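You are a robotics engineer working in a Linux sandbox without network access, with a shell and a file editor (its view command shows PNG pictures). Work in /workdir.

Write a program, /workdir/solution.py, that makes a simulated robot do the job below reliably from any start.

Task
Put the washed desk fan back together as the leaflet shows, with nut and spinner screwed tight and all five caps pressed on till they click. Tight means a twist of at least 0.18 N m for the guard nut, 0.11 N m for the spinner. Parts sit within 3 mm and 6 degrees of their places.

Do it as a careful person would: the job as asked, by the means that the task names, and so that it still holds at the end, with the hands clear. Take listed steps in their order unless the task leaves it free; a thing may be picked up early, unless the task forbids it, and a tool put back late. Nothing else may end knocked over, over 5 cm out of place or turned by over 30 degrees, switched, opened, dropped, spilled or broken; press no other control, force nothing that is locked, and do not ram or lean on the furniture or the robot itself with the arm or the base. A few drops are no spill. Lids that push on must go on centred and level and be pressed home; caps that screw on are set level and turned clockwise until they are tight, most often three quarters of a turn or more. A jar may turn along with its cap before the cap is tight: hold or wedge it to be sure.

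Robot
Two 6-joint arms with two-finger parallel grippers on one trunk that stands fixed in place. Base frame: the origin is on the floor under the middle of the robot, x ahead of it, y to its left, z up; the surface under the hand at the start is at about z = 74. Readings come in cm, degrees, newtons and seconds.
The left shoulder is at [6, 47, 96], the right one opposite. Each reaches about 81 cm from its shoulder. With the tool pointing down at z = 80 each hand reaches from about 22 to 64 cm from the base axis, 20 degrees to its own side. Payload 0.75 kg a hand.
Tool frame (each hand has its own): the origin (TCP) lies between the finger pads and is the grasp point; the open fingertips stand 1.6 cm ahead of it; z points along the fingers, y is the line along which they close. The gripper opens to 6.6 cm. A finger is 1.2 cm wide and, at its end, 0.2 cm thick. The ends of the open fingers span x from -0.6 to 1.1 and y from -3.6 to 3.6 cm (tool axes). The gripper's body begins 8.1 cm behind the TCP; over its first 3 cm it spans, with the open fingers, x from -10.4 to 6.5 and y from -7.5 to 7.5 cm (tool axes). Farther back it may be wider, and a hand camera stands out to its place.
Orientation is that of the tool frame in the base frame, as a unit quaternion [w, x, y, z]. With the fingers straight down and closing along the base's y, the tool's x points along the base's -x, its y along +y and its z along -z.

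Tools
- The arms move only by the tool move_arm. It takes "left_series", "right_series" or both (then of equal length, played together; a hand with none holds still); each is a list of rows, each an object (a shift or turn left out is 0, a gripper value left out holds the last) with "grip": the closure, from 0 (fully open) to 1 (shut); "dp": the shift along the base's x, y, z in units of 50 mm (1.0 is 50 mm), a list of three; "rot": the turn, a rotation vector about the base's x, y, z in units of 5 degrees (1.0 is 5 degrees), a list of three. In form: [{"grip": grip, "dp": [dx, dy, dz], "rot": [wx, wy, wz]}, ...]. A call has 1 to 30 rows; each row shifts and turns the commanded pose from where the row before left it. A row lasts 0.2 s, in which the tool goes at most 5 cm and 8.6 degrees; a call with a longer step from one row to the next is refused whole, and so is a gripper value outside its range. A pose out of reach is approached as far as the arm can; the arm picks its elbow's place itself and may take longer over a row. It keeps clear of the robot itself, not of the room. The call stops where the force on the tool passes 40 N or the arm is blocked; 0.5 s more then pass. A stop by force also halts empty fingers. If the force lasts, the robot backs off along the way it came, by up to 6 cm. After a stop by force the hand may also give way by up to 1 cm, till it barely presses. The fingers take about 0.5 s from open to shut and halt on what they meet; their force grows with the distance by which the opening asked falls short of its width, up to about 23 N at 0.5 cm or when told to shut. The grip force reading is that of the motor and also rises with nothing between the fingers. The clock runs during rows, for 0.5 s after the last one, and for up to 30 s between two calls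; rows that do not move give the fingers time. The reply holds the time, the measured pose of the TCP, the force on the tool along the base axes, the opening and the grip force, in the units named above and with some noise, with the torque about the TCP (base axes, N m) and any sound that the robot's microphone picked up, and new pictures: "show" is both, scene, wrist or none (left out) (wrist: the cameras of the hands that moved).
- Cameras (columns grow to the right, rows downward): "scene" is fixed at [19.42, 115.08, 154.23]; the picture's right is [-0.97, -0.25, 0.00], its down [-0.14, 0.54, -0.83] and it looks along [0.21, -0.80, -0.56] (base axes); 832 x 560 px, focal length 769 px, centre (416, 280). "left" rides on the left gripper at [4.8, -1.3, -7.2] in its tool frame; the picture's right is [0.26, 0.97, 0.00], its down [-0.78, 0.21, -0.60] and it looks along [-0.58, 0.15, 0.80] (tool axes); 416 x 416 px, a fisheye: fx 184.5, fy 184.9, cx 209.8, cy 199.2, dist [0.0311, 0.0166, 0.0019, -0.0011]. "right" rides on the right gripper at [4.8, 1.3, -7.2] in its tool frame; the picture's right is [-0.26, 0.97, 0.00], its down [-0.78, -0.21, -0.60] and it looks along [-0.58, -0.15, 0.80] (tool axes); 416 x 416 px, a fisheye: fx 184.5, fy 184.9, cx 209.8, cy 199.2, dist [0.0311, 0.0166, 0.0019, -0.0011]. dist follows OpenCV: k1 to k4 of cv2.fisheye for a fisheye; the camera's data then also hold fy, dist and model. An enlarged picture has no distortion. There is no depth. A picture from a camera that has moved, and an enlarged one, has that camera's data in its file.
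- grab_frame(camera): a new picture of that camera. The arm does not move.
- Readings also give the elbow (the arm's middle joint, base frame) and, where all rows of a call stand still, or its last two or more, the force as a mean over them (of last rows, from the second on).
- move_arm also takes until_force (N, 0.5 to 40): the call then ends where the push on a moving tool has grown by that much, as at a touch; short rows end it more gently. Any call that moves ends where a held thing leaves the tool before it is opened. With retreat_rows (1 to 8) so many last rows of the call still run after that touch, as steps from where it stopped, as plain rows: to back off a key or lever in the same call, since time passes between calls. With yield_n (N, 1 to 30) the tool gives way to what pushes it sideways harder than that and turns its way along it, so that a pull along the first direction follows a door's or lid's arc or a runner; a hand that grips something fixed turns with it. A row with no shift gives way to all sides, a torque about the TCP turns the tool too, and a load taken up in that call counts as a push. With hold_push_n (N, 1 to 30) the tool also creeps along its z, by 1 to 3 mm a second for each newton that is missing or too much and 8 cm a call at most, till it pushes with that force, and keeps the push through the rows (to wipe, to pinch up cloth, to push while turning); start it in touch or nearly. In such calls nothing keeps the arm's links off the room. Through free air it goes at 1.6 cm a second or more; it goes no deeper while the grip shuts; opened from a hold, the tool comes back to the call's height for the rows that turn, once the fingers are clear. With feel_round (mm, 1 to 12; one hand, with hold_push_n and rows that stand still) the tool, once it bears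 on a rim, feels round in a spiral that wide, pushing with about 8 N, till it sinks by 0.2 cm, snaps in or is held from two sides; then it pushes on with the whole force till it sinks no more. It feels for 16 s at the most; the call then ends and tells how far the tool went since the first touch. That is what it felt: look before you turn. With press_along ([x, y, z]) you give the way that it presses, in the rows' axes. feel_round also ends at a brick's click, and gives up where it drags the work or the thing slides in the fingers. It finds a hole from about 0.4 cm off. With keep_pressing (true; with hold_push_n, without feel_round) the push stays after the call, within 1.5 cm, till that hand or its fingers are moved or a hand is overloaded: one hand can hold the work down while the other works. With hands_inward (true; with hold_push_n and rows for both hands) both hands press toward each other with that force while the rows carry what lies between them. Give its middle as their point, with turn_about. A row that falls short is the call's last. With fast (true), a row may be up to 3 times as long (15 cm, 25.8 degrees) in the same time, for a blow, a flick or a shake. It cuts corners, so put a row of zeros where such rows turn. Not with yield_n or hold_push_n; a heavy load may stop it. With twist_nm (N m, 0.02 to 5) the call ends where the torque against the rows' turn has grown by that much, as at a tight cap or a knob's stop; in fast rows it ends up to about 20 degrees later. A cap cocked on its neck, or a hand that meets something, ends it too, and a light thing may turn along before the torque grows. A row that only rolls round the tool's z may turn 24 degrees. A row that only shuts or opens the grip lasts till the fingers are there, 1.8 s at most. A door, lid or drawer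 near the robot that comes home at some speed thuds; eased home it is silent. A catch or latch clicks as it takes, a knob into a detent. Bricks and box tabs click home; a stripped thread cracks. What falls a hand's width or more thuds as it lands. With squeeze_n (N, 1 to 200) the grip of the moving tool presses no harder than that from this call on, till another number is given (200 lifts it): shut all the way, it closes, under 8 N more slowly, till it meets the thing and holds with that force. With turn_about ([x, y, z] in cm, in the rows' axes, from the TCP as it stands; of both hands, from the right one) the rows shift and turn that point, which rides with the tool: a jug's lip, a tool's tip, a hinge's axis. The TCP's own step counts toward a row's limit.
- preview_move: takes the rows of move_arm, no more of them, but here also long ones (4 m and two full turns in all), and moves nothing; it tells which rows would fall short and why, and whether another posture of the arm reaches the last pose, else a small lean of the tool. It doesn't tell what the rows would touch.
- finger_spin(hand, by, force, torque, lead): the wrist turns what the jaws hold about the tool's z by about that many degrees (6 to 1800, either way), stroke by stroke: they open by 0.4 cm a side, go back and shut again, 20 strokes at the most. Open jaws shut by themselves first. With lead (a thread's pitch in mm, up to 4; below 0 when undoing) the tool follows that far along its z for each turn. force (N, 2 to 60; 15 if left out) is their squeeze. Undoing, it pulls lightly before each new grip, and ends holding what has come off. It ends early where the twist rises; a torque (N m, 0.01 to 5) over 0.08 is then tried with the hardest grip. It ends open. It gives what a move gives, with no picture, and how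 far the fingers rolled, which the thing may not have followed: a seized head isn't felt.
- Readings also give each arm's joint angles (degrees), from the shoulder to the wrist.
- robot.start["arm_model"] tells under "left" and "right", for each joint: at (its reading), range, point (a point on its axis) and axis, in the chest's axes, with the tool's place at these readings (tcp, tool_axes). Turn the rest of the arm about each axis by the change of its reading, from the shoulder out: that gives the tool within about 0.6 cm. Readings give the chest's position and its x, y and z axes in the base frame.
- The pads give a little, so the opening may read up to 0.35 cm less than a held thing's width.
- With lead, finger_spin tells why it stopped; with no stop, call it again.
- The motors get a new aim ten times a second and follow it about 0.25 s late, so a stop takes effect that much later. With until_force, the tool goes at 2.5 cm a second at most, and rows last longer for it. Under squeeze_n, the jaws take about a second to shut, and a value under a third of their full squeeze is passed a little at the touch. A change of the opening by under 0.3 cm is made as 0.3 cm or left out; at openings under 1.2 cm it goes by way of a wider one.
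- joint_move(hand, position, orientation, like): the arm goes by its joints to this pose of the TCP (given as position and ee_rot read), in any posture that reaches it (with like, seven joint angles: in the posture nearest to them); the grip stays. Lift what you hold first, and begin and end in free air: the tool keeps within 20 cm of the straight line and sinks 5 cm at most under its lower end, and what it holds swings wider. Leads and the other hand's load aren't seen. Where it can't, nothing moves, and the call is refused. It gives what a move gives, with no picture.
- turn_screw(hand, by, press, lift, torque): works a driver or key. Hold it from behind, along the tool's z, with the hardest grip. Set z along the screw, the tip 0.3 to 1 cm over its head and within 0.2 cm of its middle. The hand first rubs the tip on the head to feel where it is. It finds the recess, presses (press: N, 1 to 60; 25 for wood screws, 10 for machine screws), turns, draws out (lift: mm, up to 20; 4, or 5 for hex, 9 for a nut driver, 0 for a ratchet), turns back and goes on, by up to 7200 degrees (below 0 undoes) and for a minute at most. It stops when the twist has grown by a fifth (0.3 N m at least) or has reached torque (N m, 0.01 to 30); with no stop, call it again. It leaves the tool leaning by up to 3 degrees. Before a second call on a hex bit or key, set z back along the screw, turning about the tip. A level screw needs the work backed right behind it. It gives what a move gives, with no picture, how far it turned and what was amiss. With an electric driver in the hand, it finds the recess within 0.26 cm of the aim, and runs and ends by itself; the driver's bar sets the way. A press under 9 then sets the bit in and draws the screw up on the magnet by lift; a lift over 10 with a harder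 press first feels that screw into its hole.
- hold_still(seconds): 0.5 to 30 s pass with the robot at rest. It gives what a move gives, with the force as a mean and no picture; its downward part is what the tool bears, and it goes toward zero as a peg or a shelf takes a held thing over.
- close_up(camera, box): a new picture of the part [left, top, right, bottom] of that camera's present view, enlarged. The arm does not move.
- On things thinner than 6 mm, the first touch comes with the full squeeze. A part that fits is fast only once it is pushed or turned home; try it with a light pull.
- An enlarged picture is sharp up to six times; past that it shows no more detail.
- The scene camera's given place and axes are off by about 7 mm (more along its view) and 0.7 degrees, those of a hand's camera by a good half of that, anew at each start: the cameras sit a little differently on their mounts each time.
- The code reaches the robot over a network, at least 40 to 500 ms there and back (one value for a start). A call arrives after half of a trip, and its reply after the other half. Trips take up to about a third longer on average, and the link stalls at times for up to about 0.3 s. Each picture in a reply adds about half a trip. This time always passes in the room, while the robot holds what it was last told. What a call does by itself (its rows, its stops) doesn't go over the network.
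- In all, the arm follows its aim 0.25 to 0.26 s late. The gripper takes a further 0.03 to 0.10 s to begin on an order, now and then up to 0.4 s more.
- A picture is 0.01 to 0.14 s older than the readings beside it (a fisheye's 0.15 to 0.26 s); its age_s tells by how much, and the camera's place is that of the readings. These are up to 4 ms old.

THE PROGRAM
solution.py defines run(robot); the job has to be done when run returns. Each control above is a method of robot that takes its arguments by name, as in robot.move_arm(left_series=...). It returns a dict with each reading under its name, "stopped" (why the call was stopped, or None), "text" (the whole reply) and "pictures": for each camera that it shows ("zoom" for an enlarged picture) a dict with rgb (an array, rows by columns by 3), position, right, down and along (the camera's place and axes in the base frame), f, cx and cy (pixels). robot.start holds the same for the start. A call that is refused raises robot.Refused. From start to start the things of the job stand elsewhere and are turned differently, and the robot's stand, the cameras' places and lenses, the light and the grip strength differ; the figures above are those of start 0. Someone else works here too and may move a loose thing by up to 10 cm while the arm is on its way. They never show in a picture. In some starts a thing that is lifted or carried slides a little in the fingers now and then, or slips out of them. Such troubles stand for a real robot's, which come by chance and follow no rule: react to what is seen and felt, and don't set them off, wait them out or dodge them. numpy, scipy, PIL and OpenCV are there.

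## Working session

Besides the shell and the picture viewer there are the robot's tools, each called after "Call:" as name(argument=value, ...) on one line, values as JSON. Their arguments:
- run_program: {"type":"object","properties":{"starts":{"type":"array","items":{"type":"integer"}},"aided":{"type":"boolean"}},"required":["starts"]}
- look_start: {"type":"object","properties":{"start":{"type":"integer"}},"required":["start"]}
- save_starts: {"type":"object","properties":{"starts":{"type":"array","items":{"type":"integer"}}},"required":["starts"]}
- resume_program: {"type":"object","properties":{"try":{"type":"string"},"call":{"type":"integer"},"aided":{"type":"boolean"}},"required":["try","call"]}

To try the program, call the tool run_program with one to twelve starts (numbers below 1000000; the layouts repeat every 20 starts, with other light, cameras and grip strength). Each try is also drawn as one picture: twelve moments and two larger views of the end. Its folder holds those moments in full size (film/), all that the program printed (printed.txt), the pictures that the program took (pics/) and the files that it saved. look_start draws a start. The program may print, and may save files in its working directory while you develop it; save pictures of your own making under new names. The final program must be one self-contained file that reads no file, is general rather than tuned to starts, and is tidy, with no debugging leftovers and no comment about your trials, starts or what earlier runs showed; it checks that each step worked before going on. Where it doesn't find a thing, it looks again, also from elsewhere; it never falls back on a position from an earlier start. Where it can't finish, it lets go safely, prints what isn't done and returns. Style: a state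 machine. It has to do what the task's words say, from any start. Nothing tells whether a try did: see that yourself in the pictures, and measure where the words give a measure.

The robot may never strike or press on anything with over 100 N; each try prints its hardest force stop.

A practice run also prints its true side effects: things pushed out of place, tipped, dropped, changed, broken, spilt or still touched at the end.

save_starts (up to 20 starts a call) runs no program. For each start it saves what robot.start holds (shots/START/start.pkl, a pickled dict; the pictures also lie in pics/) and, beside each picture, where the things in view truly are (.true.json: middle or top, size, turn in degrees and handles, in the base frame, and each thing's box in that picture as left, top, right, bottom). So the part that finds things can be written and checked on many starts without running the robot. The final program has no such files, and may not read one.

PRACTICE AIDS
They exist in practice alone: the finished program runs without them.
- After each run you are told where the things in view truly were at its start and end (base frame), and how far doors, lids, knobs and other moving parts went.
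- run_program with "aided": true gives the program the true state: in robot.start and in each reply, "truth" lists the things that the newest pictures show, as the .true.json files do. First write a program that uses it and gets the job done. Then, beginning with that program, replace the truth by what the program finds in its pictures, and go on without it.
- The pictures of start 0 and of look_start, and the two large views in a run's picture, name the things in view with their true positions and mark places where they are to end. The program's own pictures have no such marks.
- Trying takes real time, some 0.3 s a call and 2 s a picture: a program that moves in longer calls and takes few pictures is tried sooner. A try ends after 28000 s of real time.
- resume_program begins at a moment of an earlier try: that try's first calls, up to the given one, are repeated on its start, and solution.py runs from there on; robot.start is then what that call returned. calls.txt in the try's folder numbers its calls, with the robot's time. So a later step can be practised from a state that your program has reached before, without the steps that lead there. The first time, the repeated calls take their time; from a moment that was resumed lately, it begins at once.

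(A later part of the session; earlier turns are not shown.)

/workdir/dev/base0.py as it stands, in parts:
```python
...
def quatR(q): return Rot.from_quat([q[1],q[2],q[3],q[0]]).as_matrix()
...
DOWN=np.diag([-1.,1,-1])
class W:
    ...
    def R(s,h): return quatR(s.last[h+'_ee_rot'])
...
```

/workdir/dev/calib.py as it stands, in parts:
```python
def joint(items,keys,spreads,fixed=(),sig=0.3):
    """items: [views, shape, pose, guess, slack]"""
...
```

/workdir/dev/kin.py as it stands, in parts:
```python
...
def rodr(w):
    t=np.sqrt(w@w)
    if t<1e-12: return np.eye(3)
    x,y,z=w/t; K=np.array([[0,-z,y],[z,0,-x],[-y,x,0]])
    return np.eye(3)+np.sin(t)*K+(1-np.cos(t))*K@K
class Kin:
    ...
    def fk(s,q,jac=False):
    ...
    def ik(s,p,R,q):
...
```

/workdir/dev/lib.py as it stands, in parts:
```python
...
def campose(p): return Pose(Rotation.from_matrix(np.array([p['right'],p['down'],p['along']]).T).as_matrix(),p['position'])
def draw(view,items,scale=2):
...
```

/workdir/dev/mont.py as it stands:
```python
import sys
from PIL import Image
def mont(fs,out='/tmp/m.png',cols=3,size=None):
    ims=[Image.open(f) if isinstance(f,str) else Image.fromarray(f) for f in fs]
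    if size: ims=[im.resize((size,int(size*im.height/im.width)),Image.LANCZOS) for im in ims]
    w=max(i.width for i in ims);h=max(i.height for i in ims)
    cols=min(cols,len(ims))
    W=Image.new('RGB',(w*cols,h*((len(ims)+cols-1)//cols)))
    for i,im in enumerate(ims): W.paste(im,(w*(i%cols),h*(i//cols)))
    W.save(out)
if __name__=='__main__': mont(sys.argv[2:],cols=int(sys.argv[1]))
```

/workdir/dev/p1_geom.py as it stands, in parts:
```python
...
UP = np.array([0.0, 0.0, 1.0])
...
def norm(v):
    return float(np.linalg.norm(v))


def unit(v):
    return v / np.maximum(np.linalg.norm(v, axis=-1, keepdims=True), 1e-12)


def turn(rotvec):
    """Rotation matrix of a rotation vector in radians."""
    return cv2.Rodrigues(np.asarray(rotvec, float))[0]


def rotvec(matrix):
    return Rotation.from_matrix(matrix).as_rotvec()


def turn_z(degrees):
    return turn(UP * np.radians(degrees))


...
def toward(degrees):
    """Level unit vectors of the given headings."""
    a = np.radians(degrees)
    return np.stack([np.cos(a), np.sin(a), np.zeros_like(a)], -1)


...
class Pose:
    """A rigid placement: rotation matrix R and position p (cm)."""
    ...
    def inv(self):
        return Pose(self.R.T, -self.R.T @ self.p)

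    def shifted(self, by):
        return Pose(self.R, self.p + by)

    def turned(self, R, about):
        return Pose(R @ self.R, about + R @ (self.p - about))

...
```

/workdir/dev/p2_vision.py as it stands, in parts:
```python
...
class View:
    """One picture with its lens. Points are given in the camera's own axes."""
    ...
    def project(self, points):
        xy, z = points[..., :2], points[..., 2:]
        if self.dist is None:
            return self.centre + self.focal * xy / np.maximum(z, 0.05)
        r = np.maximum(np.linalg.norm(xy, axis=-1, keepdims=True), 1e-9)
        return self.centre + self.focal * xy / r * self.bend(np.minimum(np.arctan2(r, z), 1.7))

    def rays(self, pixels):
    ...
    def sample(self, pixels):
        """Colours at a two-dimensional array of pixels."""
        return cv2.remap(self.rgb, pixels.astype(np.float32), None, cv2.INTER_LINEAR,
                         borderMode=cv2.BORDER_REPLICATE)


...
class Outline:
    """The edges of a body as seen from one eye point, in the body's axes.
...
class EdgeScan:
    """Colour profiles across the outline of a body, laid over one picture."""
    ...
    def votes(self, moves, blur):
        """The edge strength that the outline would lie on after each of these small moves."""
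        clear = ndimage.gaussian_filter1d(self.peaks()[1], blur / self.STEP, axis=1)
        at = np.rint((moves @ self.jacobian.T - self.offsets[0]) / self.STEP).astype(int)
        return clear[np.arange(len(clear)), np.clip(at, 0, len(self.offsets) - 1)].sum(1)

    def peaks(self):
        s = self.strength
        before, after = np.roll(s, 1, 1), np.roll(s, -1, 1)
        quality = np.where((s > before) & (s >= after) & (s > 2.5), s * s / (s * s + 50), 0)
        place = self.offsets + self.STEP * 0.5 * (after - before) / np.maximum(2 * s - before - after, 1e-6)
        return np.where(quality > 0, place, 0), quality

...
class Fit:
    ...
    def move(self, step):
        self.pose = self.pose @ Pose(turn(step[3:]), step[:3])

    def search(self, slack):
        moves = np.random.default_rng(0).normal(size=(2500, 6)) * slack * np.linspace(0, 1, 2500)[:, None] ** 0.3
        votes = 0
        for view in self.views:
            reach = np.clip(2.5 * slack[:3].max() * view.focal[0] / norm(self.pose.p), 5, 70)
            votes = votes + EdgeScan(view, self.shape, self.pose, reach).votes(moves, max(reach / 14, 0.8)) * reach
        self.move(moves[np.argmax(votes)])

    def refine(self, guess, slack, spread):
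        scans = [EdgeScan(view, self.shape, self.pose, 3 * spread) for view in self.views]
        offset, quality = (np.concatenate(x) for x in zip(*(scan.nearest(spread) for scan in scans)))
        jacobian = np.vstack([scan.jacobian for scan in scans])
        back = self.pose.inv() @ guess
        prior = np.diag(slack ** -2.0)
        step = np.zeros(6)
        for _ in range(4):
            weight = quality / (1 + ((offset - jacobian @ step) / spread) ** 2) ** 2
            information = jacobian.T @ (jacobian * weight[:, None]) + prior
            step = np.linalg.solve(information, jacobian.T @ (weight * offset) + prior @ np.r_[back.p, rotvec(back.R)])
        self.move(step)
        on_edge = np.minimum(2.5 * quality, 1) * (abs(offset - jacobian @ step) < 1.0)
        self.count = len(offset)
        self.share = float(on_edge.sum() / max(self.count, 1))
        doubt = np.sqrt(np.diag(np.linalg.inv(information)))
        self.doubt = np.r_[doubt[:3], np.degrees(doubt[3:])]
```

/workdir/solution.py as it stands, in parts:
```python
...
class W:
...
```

View /tmp/m.png

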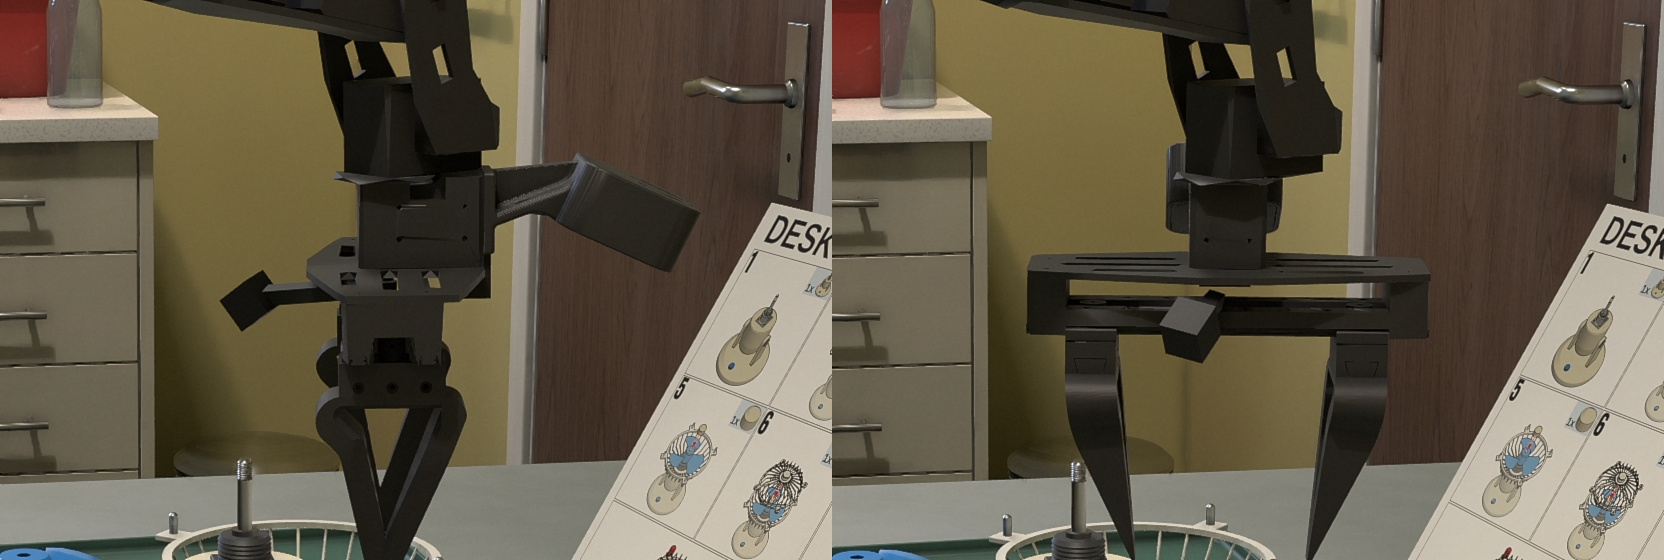

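```bash
cd /workdir && cat > /tmp/g.py <<'EOF'
exec(open('/workdir/dev/lib.py').read())
from kin import *
from base0 import quatR,DOWN
from scipy.optimize import least_squares
for run in ('runs/007_start4','runs/007_start13'):
  L=pickle.load(open(run+'/log.pkl','rb'));st=L[0][2]
  for h in('left','right'):
    K=Kin(st,h);p=np.array(st[h+'_position']);R=DOWN;q=K.at
    C=[];M=[];Pv=[];JJ=[];prev=K.at
    for n,k,r in L[1:]:
        if h+'_position' not in r: continue
        qr=np.array(r[h+'_joint angles'])[K.idx]
        if n=='move_arm' and h+'_series' in k:
          for row in k[h+'_series']:
            p=p+5*np.array(row['dp']); R=rodr(np.radians(5*np.array(row.get('rot',[0,0,0.]))))@R
          q=K.ik(p,R,q)
          if len(k)==2: C.append(np.degrees(q));M.append(qr);Pv.append(prev);JJ.append(K.fk(q,True)[2])
        prev=qr
    C,M,Pv,JJ=map(np.array,(C,M,Pv,JJ));Ji=np.linalg.inv(JJ);lev=-JJ[:,2,:]/50
    def pred(x):
        c=C+np.degrees(Ji[:,:,:3]@x[:3])+x[3:9]+x[15:21]*(lev-lev.mean(0))
        b=x[9:15]+x[21:27]*(lev-lev.mean(0))
        return np.clip(Pv,c-b,c+b)
    sig=np.r_[[.3]*3,[1]*12,[1]*12]
    x=least_squares(lambda x:np.r_[(pred(x)-M).ravel()/.15,x/sig],np.r_[np.zeros(9),[.2]*6,np.zeros(12)]).x
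    e=np.einsum('nij,nj->ni',JJ[:,:3],np.radians(M-pred(x)))@turn_z(-15 if h=='left' else 15)
    print(run[-3:],h,'p0',x[:3],'c',x[3:9],'b',x[9:15],'\n   dc',x[15:21],'db',x[21:27],'lev',lev.mean(0),'\n   jres',(M-pred(x)).std(0),'cart',e.reshape(4,50,3).std(1).ravel())
    print('   start rot err',np.degrees(rotvec(quatR(st[h+'_ee_rot'])@DOWN.T)))
EOF
python3 /tmp/g.py
```

```text
rt4 left p0 [-0.37  0.06  0.95] c [ 0.04  1.87 -0.04 -0.18 -0.5  -0.13] b [0.13 0.82 0.37 0.17 0.16 0.12] 
   dc [ 0.    0.95  0.47 -1.34  0.5  -0.01] db [-0.    0.63 -0.13 -2.87 -0.23  0.01] lev [ 0.    1.05  0.7   0.    0.15 -0.  ] 
   jres [0.14 0.12 0.22 0.3  0.22 0.37] cart [0.08 0.05 0.07 0.07 0.09 0.13 0.07 0.06 0.11 0.06 0.09 0.13]
   start rot err [ 0.57  0.57 -0.23]
rt4 right p0 [ 0.67 -0.22  0.51] c [0.51 0.1  1.32 0.1  0.04 0.1 ] b [0.12 0.79 0.38 0.17 0.19 0.17] 
   dc [ 0.    1.7  -0.63 -1.4   0.24  0.  ] db [-0.    0.83 -0.17  2.12 -0.19 -0.  ] lev [ 0.    1.05  0.7  -0.01  0.15  0.  ] 
   jres [0.1  0.16 0.24 0.28 0.23 0.31] cart [0.08 0.05 0.09 0.08 0.09 0.16 0.08 0.07 0.18 0.06 0.08 0.13]
   start rot err [-0.57  0.57  0.34]
t13 left p0 [0.15 0.27 0.35] c [ 0.1   0.39  0.55  0.32  0.47 -0.31] b [0.12 0.82 0.41 0.21 0.11 0.1 ] 
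   dc [ 0.    1.98 -1.01 -0.98  1.05 -0.02] db [ 0.    0.81  0.07 -0.32 -0.43  0.  ] lev [0.   1.05 0.7  0.   0.15 0.  ] 
   jres [0.13 0.15 0.25 0.29 0.22 0.37] cart [0.08 0.07 0.08 0.08 0.06 0.12 0.07 0.08 0.13 0.09 0.1  0.19]
   start rot err [ 0.8   0.46 -0.23]
t13 right p0 [-0.33 -0.29  0.86] c [ 0.28  2.05 -0.46  0.07  0.02  0.02] b [0.15 0.81 0.39 0.12 0.17 0.11] 
   dc [ 0.    1.11  0.04 -1.48  0.98 -0.01] db [-0.    0.51  0.07  1.71  0.32 -0.  ] lev [ 0.    1.05  0.7  -0.01  0.15  0.  ] 
   jres [0.11 0.17 0.21 0.27 0.22 0.32] cart [0.07 0.06 0.09 0.08 0.08 0.12 0.06 0.07 0.12 0.07 0.08 0.13]
   start rot err [-0.8   0.46  0.23]
```

```bash
cd /workdir && cat > /tmp/h.py <<'EOF'
exec(open('/workdir/dev/lib.py').read());exec(open('/workdir/dev/calib.py').read())
from base0 import quatR
D.update(g_t=.2,g_x1=1.7,g_t1=1.2,g_x3=-1.7,g_t3=0.1,g_xa=.6,g_xb=-.6,g_h=3.3)
def fingers(eye):
    o=Outline(eye)
    for s in(1,-1):
        m=np.array([1,s,1.]);h=d.g_h
        A=m*[d.g_xa,h+d.g_t,1.6];A1=m*[d.g_x1,h+d.g_t1,-1.4];B=m*[d.g_xa,h,1.6];C=m*[d.g_xb,h,1.6];C1=m*[d.g_x3,h+d.g_t3,-1.4]
        for a,b,out,n in((A,A1,UP+m*[0,1,0],14),(B,C,UP,8),(C,C1,m*[-1,-1,0],14)):
            o.add(np.linspace(a,b,n+2)[1:-1],unit(b-a),out,DARK)
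    return o
it=[]
for s in range(20):
    st=pickle.load(open(f'shots/{s}/start.pkl','rb'))
    for h in('left','right'):
        p=st['pictures'][h];v=View(p);g=campose(p).inv()@Pose(quatR(st[h+'_ee_rot']),st[h+'_position'])
        f=Fit([v],fingers,g,[.4,.4,.4,.3,.3,.3]);it.append([[v],fingers,f.pose,g,[.4,.4,.4,.3,.3,.3]])
        if s<3: print(st[h+'_opening'],g.inv().p,np.degrees(rotvec(g.inv().R)),{k:p[k] for k in('f','fy','cx','cy','dist')})
joint(it,[k for k in D if k.startswith('g_')],[4,4,3,3,2,2,1.5,1.5,1,1,1],fixed=('g_h','g_xa'))
E=np.array([np.r_[x[2].inv().p-x[3].inv().p,np.degrees(rotvec(x[2].R.T@x[3].R))] for x in it])
print(E[::2].mean(0),E[1::2].mean(0),E.std(0))
mont([draw(x[0][0],[(x[1],x[2])],2)[230:530,100:730] for x in it[:6]],cols=2)
EOF
python3 /tmp/h.py
```

```text
6.6 [ 4.81 -1.3  -7.2 ] [-31.16 -23.94  72.32] {'f': 184.5, 'fy': 184.9, 'cx': 209.8, 'cy': 199.2, 'dist': array([ 0.03,  0.02,  0.  , -0.  ])}
6.6 [ 4.85  1.37 -7.24] [-25.68 -33.41 100.84] {'f': 184.5, 'fy': 184.9, 'cx': 209.8, 'cy': 199.2, 'dist': array([ 0.03,  0.02,  0.  , -0.  ])}
6.61 [ 4.83 -1.29 -7.18] [-31.24 -23.9   72.53] {'f': 184.5, 'fy': 184.9, 'cx': 209.8, 'cy': 199.2, 'dist': array([ 0.03,  0.02,  0.  , -0.  ])}
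6.61 [ 4.81  1.36 -7.27] [-25.63 -33.25 100.86] {'f': 184.5, 'fy': 184.9, 'cx': 209.8, 'cy': 199.2, 'dist': array([ 0.03,  0.02,  0.  , -0.  ])}
6.61 [ 4.84 -1.23 -7.19] [-31.08 -24.09  72.46] {'f': 184.5, 'fy': 184.9, 'cx': 209.8, 'cy': 199.2, 'dist': array([ 0.03,  0.02,  0.  , -0.  ])}
6.61 [ 4.84  1.2  -7.3 ] [-25.75 -33.35 100.8 ] {'f': 184.5, 'fy': 184.9, 'cx': 209.8, 'cy': 199.2, 'dist': array([ 0.03,  0.02,  0.  , -0.  ])}
[1.   1.   1.   0.57 1.   0.72 0.97 0.57 0.97 1.   1.   0.42 0.99 0.99 0.99 1.   0.69 0.75 1.   1.   0.94 0.99 0.99 1.   0.69 0.72 0.64 1.   0.99 0.99 0.99 1.   1.   1.   0.99 1.   1.   1.   0.96
 0.58]
g_t=0.194,g_x1=1.222,g_t1=1.443,g_x3=-1.422,g_t3=0.281,g_xb=-0.389
weak {'g_t': 0.07, 'g_x1': 0.03, 'g_t1': 0.08, 'g_x3': 0.037, 'g_t3': 0.019, 'g_xb': 0.024}
[-0.2   0.03 -0.13 -0.04 -0.    0.08] [-0.06  0.01 -0.3   0.01 -0.   -0.01] [0.3  0.38 0.44 0.19 0.05 0.3 ]
```

View /tmp/m.png

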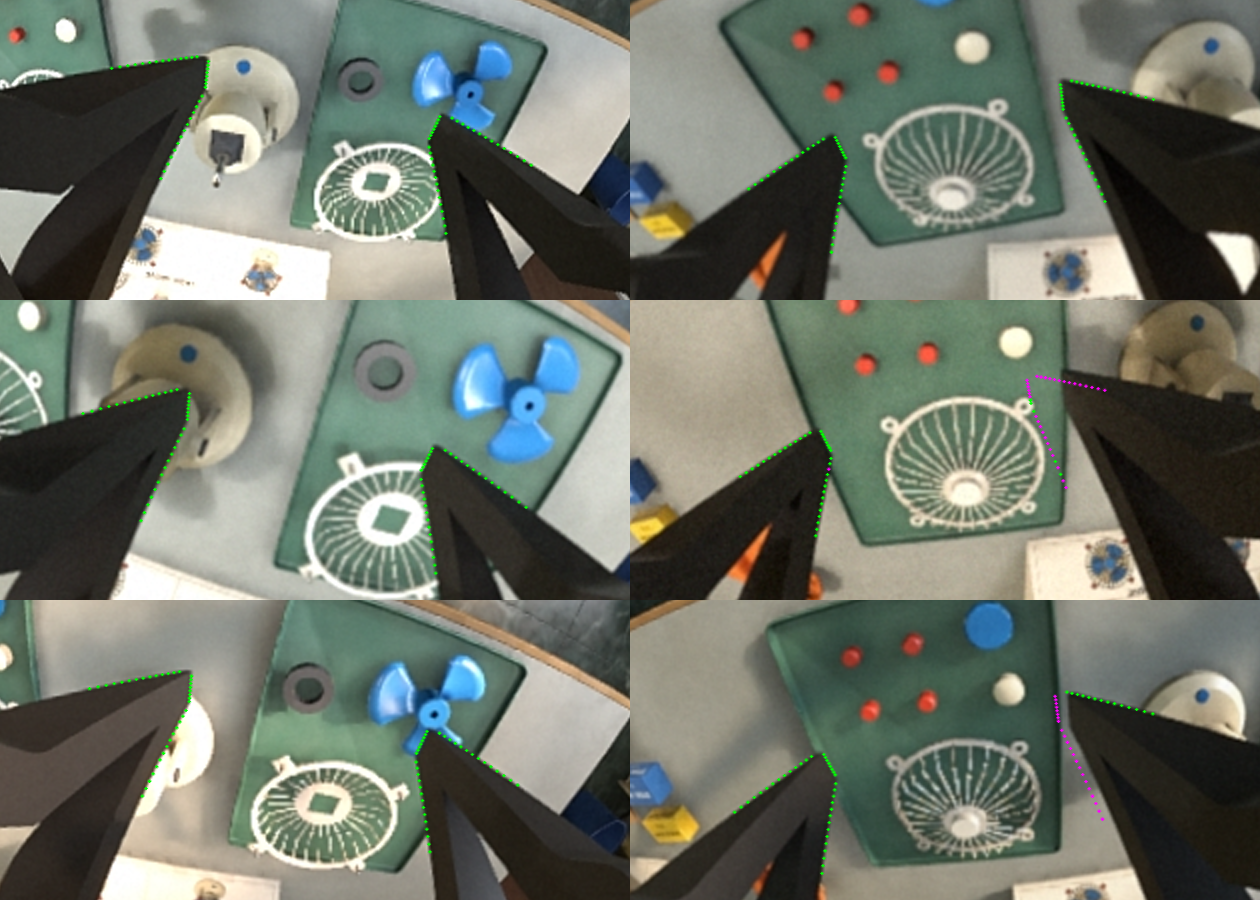

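```bash
cd /workdir && python3 - <<'EOF'
s=open('dev/p2_vision.py').read()
a=s.index('    def search(self, slack):');b=s.index('    def refine(')
s=s[:a]+'''    def search(self, slack):
        """Try many moves, and then ever finer ones around the best of them."""
        random = np.random.default_rng(0)
        reaches = [np.clip(3 * slack[:3].max() * view.focal[0] / norm(self.pose.p), 5, 80) for view in self.views]
        scans = [EdgeScan(view, self.shape, self.pose, reach) for view, reach in zip(self.views, reaches)]
        best = np.zeros((30, 6))
        for scale in (1.0, 0.4, 0.15):
            moves = np.vstack([best, np.repeat(best, 30, 0) + random.normal(size=(900, 6)) * slack * scale])
            votes = sum(scan.votes(moves, max(scale * reach / 12, 0.7)) for scan, reach in zip(scans, reaches))
            best = moves[np.argsort(-votes * np.exp(-0.01 * ((moves / slack) ** 2).sum(1)))[:30]]
        self.move(best[0])

'''+s[b:]
s=s.replace("clear = ndimage.gaussian_filter1d(self.peaks()[1], blur / self.STEP, axis=1)","width = blur / self.STEP\n        clear = np.minimum(ndimage.gaussian_filter1d(self.peaks()[1], width, axis=1) * width * 2.5, 1)")
open('dev/p2_vision.py','w').write(s)
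s=open('/tmp/h.py').read()
s=s.replace("D.update(g_t=.2,g_x1=1.7,g_t1=1.2,g_x3=-1.7,g_t3=0.1,g_xa=.6,g_xb=-.6,g_h=3.3)","D.update(g_t=0.194,g_x1=1.222,g_t1=1.443,g_x3=-1.422,g_t3=0.281,g_xb=-0.389,g_xa=.6,g_h=3.3)").replace("if s<3:","if s<0:")
s+='''
print(E[[0,1,24,25,16,17]])
for r_ in ('runs/005_start0','runs/005_start8'):
  L=pickle.load(open(r_+'/log.pkl','rb'));sh=[]
  for i,(n,k,r) in enumerate(L):
    if n=='close_up' and 'guard' in k['name']:
        z=View(r['pictures']['zoom']);v=View(list(L[i-1][2]['pictures'].values())[0])
        u=np.stack(np.meshgrid(np.arange(416.),np.arange(416.)),-1);uv=v.project(z.rays(u))
        a=cv2.GaussianBlur(z.rgb.mean(2),(0,0),2);f=lambda d_:cv2.GaussianBlur(v.sample(uv+d_).mean(2),(0,0),2).ravel()
        b=f([0,0]);A=np.stack([f([.5,0])-f([-.5,0]),f([0,.5])-f([0,-.5]),b,b*0+1],1)
        sh.append(np.linalg.lstsq(A,a.ravel()-b,rcond=None)[0][:2])
  print(np.median(sh,0),np.std(sh,0))
'''
open('/tmp/h.py','w').write(s)
EOF
python3 /tmp/h.py
```

```text
[1.   1.   1.   0.99 1.   1.   0.96 1.   0.97 1.   1.   1.   1.   0.97 1.   1.   1.   1.   1.   1.   0.94 1.   0.99 1.   0.94 0.99 1.   1.   1.   0.99 0.99 1.   1.   1.   0.99 1.   1.   1.   0.96
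 0.97]
g_t=0.260,g_x1=1.215,g_t1=1.521,g_x3=-1.425,g_t3=0.294,g_xb=-0.360
weak {'g_t': 0.067, 'g_x1': 0.028, 'g_t1': 0.076, 'g_x3': 0.034, 'g_t3': 0.018, 'g_xb': 0.022}
[-0.21  0.01 -0.05 -0.03  0.    0.06] [-0.19 -0.04  0.09 -0.02 -0.01  0.02] [0.34 0.27 0.38 0.13 0.05 0.21]
[[-0.43 -0.01 -0.29 -0.17  0.02  0.35]
 [ 0.2   0.04 -0.2   0.13  0.   -0.16]
 [-0.05 -0.1  -0.52 -0.08 -0.02  0.12]
 [-0.36 -0.52  0.52 -0.06 -0.07  0.15]
 [-0.25 -0.63 -0.28 -0.22  0.03  0.37]
 [-0.7   0.17 -0.47  0.01 -0.11  0.01]]
[-0.05  0.25] [0.24 0.29]
[-0.12  0.41] [0.54 0.46]
```

```bash
cd /workdir
cat > dev/p3_arm.py <<'EOF'

# ---------------------------------------------------------------- arms

JOINTS = [0, 1, 3, 4, 5, 6]


class Trouble(Exception):
    """A step did not go as planned."""


def quaternion_pose(position, wxyz):
    return Pose(Rotation.from_quat(np.roll(wxyz, -1)).as_matrix(), position)


def camera_pose(picture):
    axes = np.array([picture["right"], picture["down"], picture["along"]]).T
    return Pose(Rotation.from_matrix(axes).as_matrix(), picture["position"])


class Chain:
    """The joints of one arm. Angles are in degrees."""

    def __init__(self, model, chest):
        self.rest = np.array(model["at"])[JOINTS]
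        self.limits = np.array(model["range"])[JOINTS].T
        self.points = chest(np.array(model["point"])[JOINTS])
        self.axes = unit(np.array(model["axis"])[JOINTS] @ chest.R.T)
        self.tool = chest @ Pose(Rotation.from_matrix(np.array(model["tool_axes"]).T).as_matrix(), model["tcp"])
        self.shoulder = self.points[1]
        self.hand_length = norm(self.tool.p - self.points[4])

    def links(self, q):
        """The tool's pose, and how it shifts (cm) and turns (degrees) for a degree of each joint."""
        link, axes, points = Pose(), [], []
        for axis, point, angle in zip(self.axes, self.points, np.radians(q - self.rest)):
            axes.append(link.R @ axis)
            points.append(link(point))
            link = link @ Pose().turned(turn(axis * angle), point)
        tool = link @ self.tool
        return tool, np.vstack([np.radians(np.cross(axes, tool.p - points)).T, np.transpose(axes)])

    def pose(self, q):
        return self.links(q)[0]

    def solve(self, goal, start):
        """The angles near start that bring the tool to goal; a straight wrist is not rolled far for it."""
        q, weight, stay = np.array(start, float), np.array([1, 1, 1, 0.3, 0.3, 0.3]), 1e-4
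        for _ in range(60):
            tool, jacobian = self.links(q)
            error = weight * np.r_[goal.p - tool.p, np.degrees(rotvec(goal.R @ tool.R.T))]
            jacobian = jacobian * weight[:, None]
            pull = np.array([0, 0, 0, stay, 0, 0])
            step = np.linalg.solve(jacobian.T @ jacobian + np.diag(pull + 1e-4), jacobian.T @ error - pull * q)
            q = np.clip(q + step / max(1, abs(step).max() / 15), *self.limits)
            if abs(step).max() < 1e-3:
                break
        return q

    def stretch(self, goal):
        """How far from the shoulder the wrist is with the tool at goal."""
        return norm(goal.p - self.hand_length * goal.axis - self.shoulder)


class Link:
    """The line to the robot, with its newest readings."""

    def __init__(self, robot):
        self.robot, self.readings = robot, dict(robot.start)

    def call(self, control, **arguments):
        try:
            reply = getattr(self.robot, control)(**arguments)
        except self.robot.Refused as refusal:
            raise Trouble(f"{control} was refused: {refusal}") from refusal
        self.readings.update(reply)
        return reply


class Arm:
    """One arm, steered by its true pose.

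    The true joint angles are the readings plus offset. Each joint stops short of its command by a
    dead band and sags under its load; commands lead by as much, and both are learnt while moving.
    """

    GIVE = np.array([0.5, 0.45, 0.3, 1.0, 1.0, 2.0])

    def __init__(self, link, side):
        self.link, self.side = link, side
        start = link.readings
        self.chain = Chain(start["arm_model"][side], Pose(np.transpose(start["chest axes"]), start["chest position"]))
        self.aim = self.read_pose()
        self.mount = self.chain.pose(self.q).inv() @ camera_pose(start["pictures"][side])
        self.offset = np.zeros(6)
        self.sag = np.array([0, 0.4, 0.5, 0, 0, 0])
        self.band = np.array([0.13, 0.81, 0.38, 0.17, 0.15, 0.12])

    def reading(self, name):
        return self.link.readings[f"{self.side}_{name}"]

    def read_pose(self):
        return quaternion_pose(self.reading("position"), self.reading("ee_rot"))

    @property
    def q(self):
        """The joint readings, sharpened by the finer reading of the position."""
        q = np.array(self.reading("joint angles"))[JOINTS]
        tool, jacobian = self.chain.links(q)
        shift = jacobian[:3]
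        return q + shift.T @ np.linalg.solve(shift @ shift.T + 0.02 * np.eye(3), self.reading("position") - tool.p)

    @property
    def tool(self):
        return self.chain.pose(self.q + self.offset)

    @property
    def camera(self):
        return self.tool @ self.mount

    @property
    def opening(self):
        return self.reading("opening")

    def command(self, q, sense, load):
        """The pose to ask for, so that joints moving in this sense come to rest at q."""
        jacobian = self.chain.links(q)[1]
        lever = np.array([0, -np.degrees(jacobian[2, 1]) / 50 - 1.05, 0, 0, 0, 0])
        torque = np.degrees(jacobian[:3].T @ load) / 100
        return self.chain.pose(q - self.sag - 1.4 * lever + sense * (self.band + 0.7 * lever) + self.GIVE * torque)

    def send(self, aims, grip=None, **options):
        """Play these commanded poses, one row each unless they lie too far apart."""
        rows, last = [], self.aim
        for aim in aims:
            shift, spin = (aim.p - last.p) / 5, np.degrees(rotvec(aim.R @ last.R.T)) / 5
            n = int(max(norm(shift) / 0.98, norm(spin) / 1.7)) + 1
            rows += [{"dp": (shift / n).tolist(), "rot": (spin / n).tolist()} for _ in range(n)]
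            last = aim
        if grip is not None:
            rows[0]["grip"] = grip
        for first in range(0, len(rows), 30):
            reply = self.link.call("move_arm", **{f"{self.side}_series": rows[first:first + 30]}, **options)
            if reply["stopped"]:
                self.aim = self.read_pose()
                return reply
        self.aim = last
        return reply

    def follow(self, path, free=True, load=np.zeros(3), relax=True, **options):
        """Move the joint readings along path. In free air, learn from where they come to rest."""
        steps = np.diff([self.q, *path], axis=0)
        senses = np.clip(steps * len(path) / 0.06, -1, 1)
        aims = [self.command(self.q, 0.8 * senses[0], load)]
        aims += [self.command(q, sense, load) for q, sense in zip(path, senses)]
        if relax:
            aims += [aims[-1], aims[-1], self.command(path[-1], 0.3 * senses[-1], load)]
        reply = self.send(aims, **options)
        if free and not reply["stopped"]:
            miss = np.clip(self.q - path[-1], -1, 1) * abs(senses[-1])
            self.sag = self.sag + 0.4 * miss
            self.band = np.clip(self.band - 0.1 * miss * senses[-1], 0.05, 1.2)
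        return reply

    def line(self, goal, step=1.0):
        """Joint readings along the straight way to goal."""
        start, q = self.tool, self.q + self.offset
        shift, spin = goal.p - start.p, rotvec(goal.R @ start.R.T)
        n = int(max(norm(shift), norm(spin) * 25) / step) + 1
        path = []
        for share in np.arange(1, n + 1) / n:
            q = self.chain.solve(Pose(turn(spin * share) @ start.R, start.p + shift * share), q)
            path.append(q - self.offset)
        return path

    def synchronise(self):
        """Give the arm a commanded pose that is known."""
        aim = self.read_pose().shifted(UP)
        self.link.call("joint_move", hand=self.side, position=aim.p.tolist(), orientation=self.reading("ee_rot"),
                       like=self.reading("joint angles"))
        self.aim = aim


def hand_axes(azimuth, lean):
    """The hand pointing down and leaning toward azimuth, with its jaws closing level."""
    return turn_z(azimuth) @ turn(np.radians([0, -lean, 0])) @ np.diag([-1.0, 1, -1])

EOF
cat > dev/logw.py <<'EOF'

import pickle,time,traceback
np.set_printoptions(suppress=True,linewidth=200,precision=2)
LOG=[]
class Spy:
    def __init__(s,r): s.r=r; s.start=r.start; s.Refused=r.Refused; LOG.append(('start',{},r.start))
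    def __getattr__(s,n):
        def f(**k):
            r=getattr(s.r,n)(**k); LOG.append((n,k,r)); return r
        return f
def save(): pickle.dump(LOG,open('log.pkl','wb'))
EOF
cat dev/p1_geom.py dev/p3_arm.py dev/logw.py > solution.py; cat >> solution.py <<'EOF'
def run(robot):
    link=Link(Spy(robot)); rng=np.random.default_rng(1)
    try:
        a=Arm(link,'right'); a.synchronise(); print(link.readings['text'][-200:], a.read_pose().p-a.aim.p, a.q-a.chain.solve(a.aim,a.q))
        c=a.chain.shoulder+toward(10.)*58-UP*4
        a.follow(a.line(Pose(hand_axes(10,25),c),3))
        for mode in ('relax','norelax','wrist'):
            res=[]
            for i in range(12):
                g=Pose(hand_axes(10+rng.uniform(-10,10),25),c+rng.uniform(-2,2,3))
                a.follow(a.line(g.shifted(UP*2),2),relax=mode!='norelax'); a.follow(a.line(g,.7),relax=mode!='norelax')
                es=[]
                for k in range(4):
                    e=g.p-a.tool.p; es.append([norm(e[:2]),abs(e[2])])
                    if mode=='wrist':
                        J=a.chain.links(a.q)[1][:3];W=np.diag([0,0,0,1,1,0.]); J=J[:2]
                        a.follow([a.q+W@J.T@np.linalg.solve(J@W@J.T,e[:2])])
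                    else: a.follow(a.line(a.tool.shifted(e)),relax=mode!='norelax')
                e=g.p-a.tool.p; es.append([norm(e[:2]),abs(e[2])])
                g=a.tool.shifted(-UP*.5); a.follow(a.line(g,.2),relax=mode!='norelax'); e=g.p-a.tool.p; es.append([norm(e[:2]),abs(e[2])])
                res.append(es)
            print(mode,'lat',np.median(res,0)[:,0],np.max(res,0)[:,0],'z',np.median(res,0)[:,1],np.max(res,0)[:,1],a.sag,a.band)
    finally: save()
EOF
```

```text
(no output)
```

Call:
run_program(starts=[13], aided=true)

```text
start 13: the program ran to its end; ended at 467 s after 254 calls; force stops 0; side effects: none; picture: runs/008_start13/film.png
truly, at the start (base frame, cm): fan motor middle [54.0, 0.2, 82.0], turned -72.0 degrees; rear guard middle [61.2, 23.3, 76.9], turned -93.0 degrees; fan rotor middle [44.5, 29.9, 75.8], turned -93.0 degrees; front guard middle [62.3, -22.9, 76.7], turned -90.0 degrees; guard nut middle [45.9, 17.5, 75.1], turned -93.0 degrees; spinner middle [48.2, -16.5, 75.2], turned -90.0 degrees; centre cap middle [41.7, -17.6, 75.1], turned -90.0 degrees; locking cap middle [48.3, -24.5, 75.1], turned -90.0 degrees; locking cap middle [48.3, -30.5, 75.1], turned -90.0 degrees; locking cap middle [42.3, -24.6, 75.1], turned -90.0 degrees; locking cap middle [42.3, -30.6, 75.1], turned -90.0 degrees
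truly, at the end (base frame, cm): fan motor middle [54.0, 0.2, 82.0], turned -72.0 degrees; rear guard middle [61.2, 23.3, 76.9], turned -93.0 degrees; fan rotor middle [44.5, 29.9, 75.8], turned -93.0 degrees; front guard middle [62.3, -22.9, 76.7], turned -90.0 degrees; guard nut middle [45.9, 17.5, 75.1], turned -93.0 degrees; centre cap middle [41.7, -17.6, 75.1], turned -90.0 degrees; locking cap middle [48.3, -24.5, 75.1], turned -90.0 degrees; locking cap middle [48.3, -30.5, 75.1], turned -90.0 degrees; locking cap middle [42.3, -24.6, 75.1], turned -90.0 degrees; locking cap middle [42.3, -30.6, 75.1], turned -90.0 degrees; guard tray middle [54.8, -25.0, 74.7], turned -90.0 degrees; orange cloth middle [76.3, -57.0, 76.6], its own corners [[83.7, -60.7, 74.3], [75.4, -52.3, 74.3], [66.6, -51.5, 74.3], [76.2, -69.4, 74.3]], 28% lying open; soap box middle [63.0, -74.0, 75.7], turned -86.0 degrees; steel wool box middle [54.0, -74.0, 76.0], turned -93.0 degrees
 0.0
right_joint angles: [59.8, 9.2, 0.0, 69.9, 0.0, 102.8, 59.6]
right_elbow: [11.42, -37.81, 124.7]
chest position: [-0.0, 0.01, 96.0]
chest axes: [[1.0, 0.0, 0.0], [0.0, 1.0, 0.0], [0.0, 0.0, 1.0]] [-0.05 -0.11 -0.64] [-0.    0.18  1.01 -0.03 -0.23  0.07]
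relax lat [0.09 0.05 0.06 0.12 0.07 0.09] [0.14 0.16 0.15 0.16 0.16 0.14] z [0.07 0.05 0.08 0.06 0.08 0.1 ] [0.36 0.19 0.21 0.27 0.18 0.2 ] [-0.1   1.19  0.42 -0.15  0.16  0.01] [0.2  0.76 0.51 0.07 0.15 0.1 ]
norelax lat [0.06 0.1  0.07 0.09 0.06 0.05] [0.22 0.16 0.17 0.2  0.17 0.11] z [0.07 0.09 0.06 0.06 0.05 0.1 ] [0.17 0.2  0.32 0.15 0.13 0.17] [-0.02  1.2   0.49 -0.08  0.02  0.03] [0.17 0.8  0.36 0.09 0.08 0.07]
wrist lat [0.09 0.06 0.04 0.05 0.04 0.09] [0.26 0.16 0.15 0.07 0.09 0.22] z [0.05 0.03 0.06 0.08 0.08 0.04] [0.36 0.28 0.19 0.16 0.16 0.19] [ 0.05  1.07  1.05 -0.25 -0.31  0.19] [0.16 0.76 0.45 0.13 0.14 0.14]
```

```bash
cd /workdir; ls; ls dev runs; cat dev/p1_geom.py
```

```text
dev
pics
runs
shots
solution.py
start0
dev:
base0.py
calib.py
kin.py
lib.py
logw.py
mont.py
p1_geom.py
p2_vision.py
p3_arm.py
shapes_par.py

runs:
002_start0
003_start0
004_start0
005_start0
005_start12
005_start8
006_start1
006_start10
006_start14
006_start3
007_start13
007_start4
008_start13
import cv2
import numpy as np
from scipy import ndimage
from scipy.spatial.transform import Rotation

UP = np.array([0.0, 0.0, 1.0])


# ---------------------------------------------------------------- geometry

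def norm(v):
    return float(np.linalg.norm(v))


def unit(v):
    return v / np.maximum(np.linalg.norm(v, axis=-1, keepdims=True), 1e-12)


def turn(rotvec):
    """Rotation matrix of a rotation vector in radians."""
    return cv2.Rodrigues(np.asarray(rotvec, float))[0]


def rotvec(matrix):
    return Rotation.from_matrix(matrix).as_rotvec()


def turn_z(degrees):
    return turn(UP * np.radians(degrees))


def turn_between(a, b):
    """The shortest rotation that takes the unit vector a to b."""
    axis = np.cross(a, b)
    return turn(unit(axis) * np.arctan2(norm(axis), a @ b))


def angle_between(a, b):
    return float(np.degrees(np.arctan2(norm(np.cross(a, b)), a @ b)))


def heading(v):
    return float(np.degrees(np.arctan2(v[1], v[0])))


def toward(degrees):
    """Level unit vectors of the given headings."""
    a = np.radians(degrees)
    return np.stack([np.cos(a), np.sin(a), np.zeros_like(a)], -1)


def wrap(degrees, period=360.0):
    return (degrees + period / 2) % period - period / 2


class Pose:
    """A rigid placement: rotation matrix R and position p (cm)."""

    def __init__(self, R=np.eye(3), p=(0, 0, 0)):
        self.R, self.p = np.array(R, float), np.array(p, float)

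    def __matmul__(self, other):
        return Pose(self.R @ other.R, self.R @ other.p + self.p)

    def __call__(self, points):
        return np.asarray(points) @ self.R.T + self.p

    def inv(self):
        return Pose(self.R.T, -self.R.T @ self.p)

    def shifted(self, by):
        return Pose(self.R, self.p + by)

    def turned(self, R, about):
        return Pose(R @ self.R, about + R @ (self.p - about))

    @property
    def axis(self):
        return self.R[:, 2]

    @property
    def yaw(self):
        return heading(self.R[:, 0])

    @property
    def tilt(self):
        return angle_between(self.axis, UP)
```

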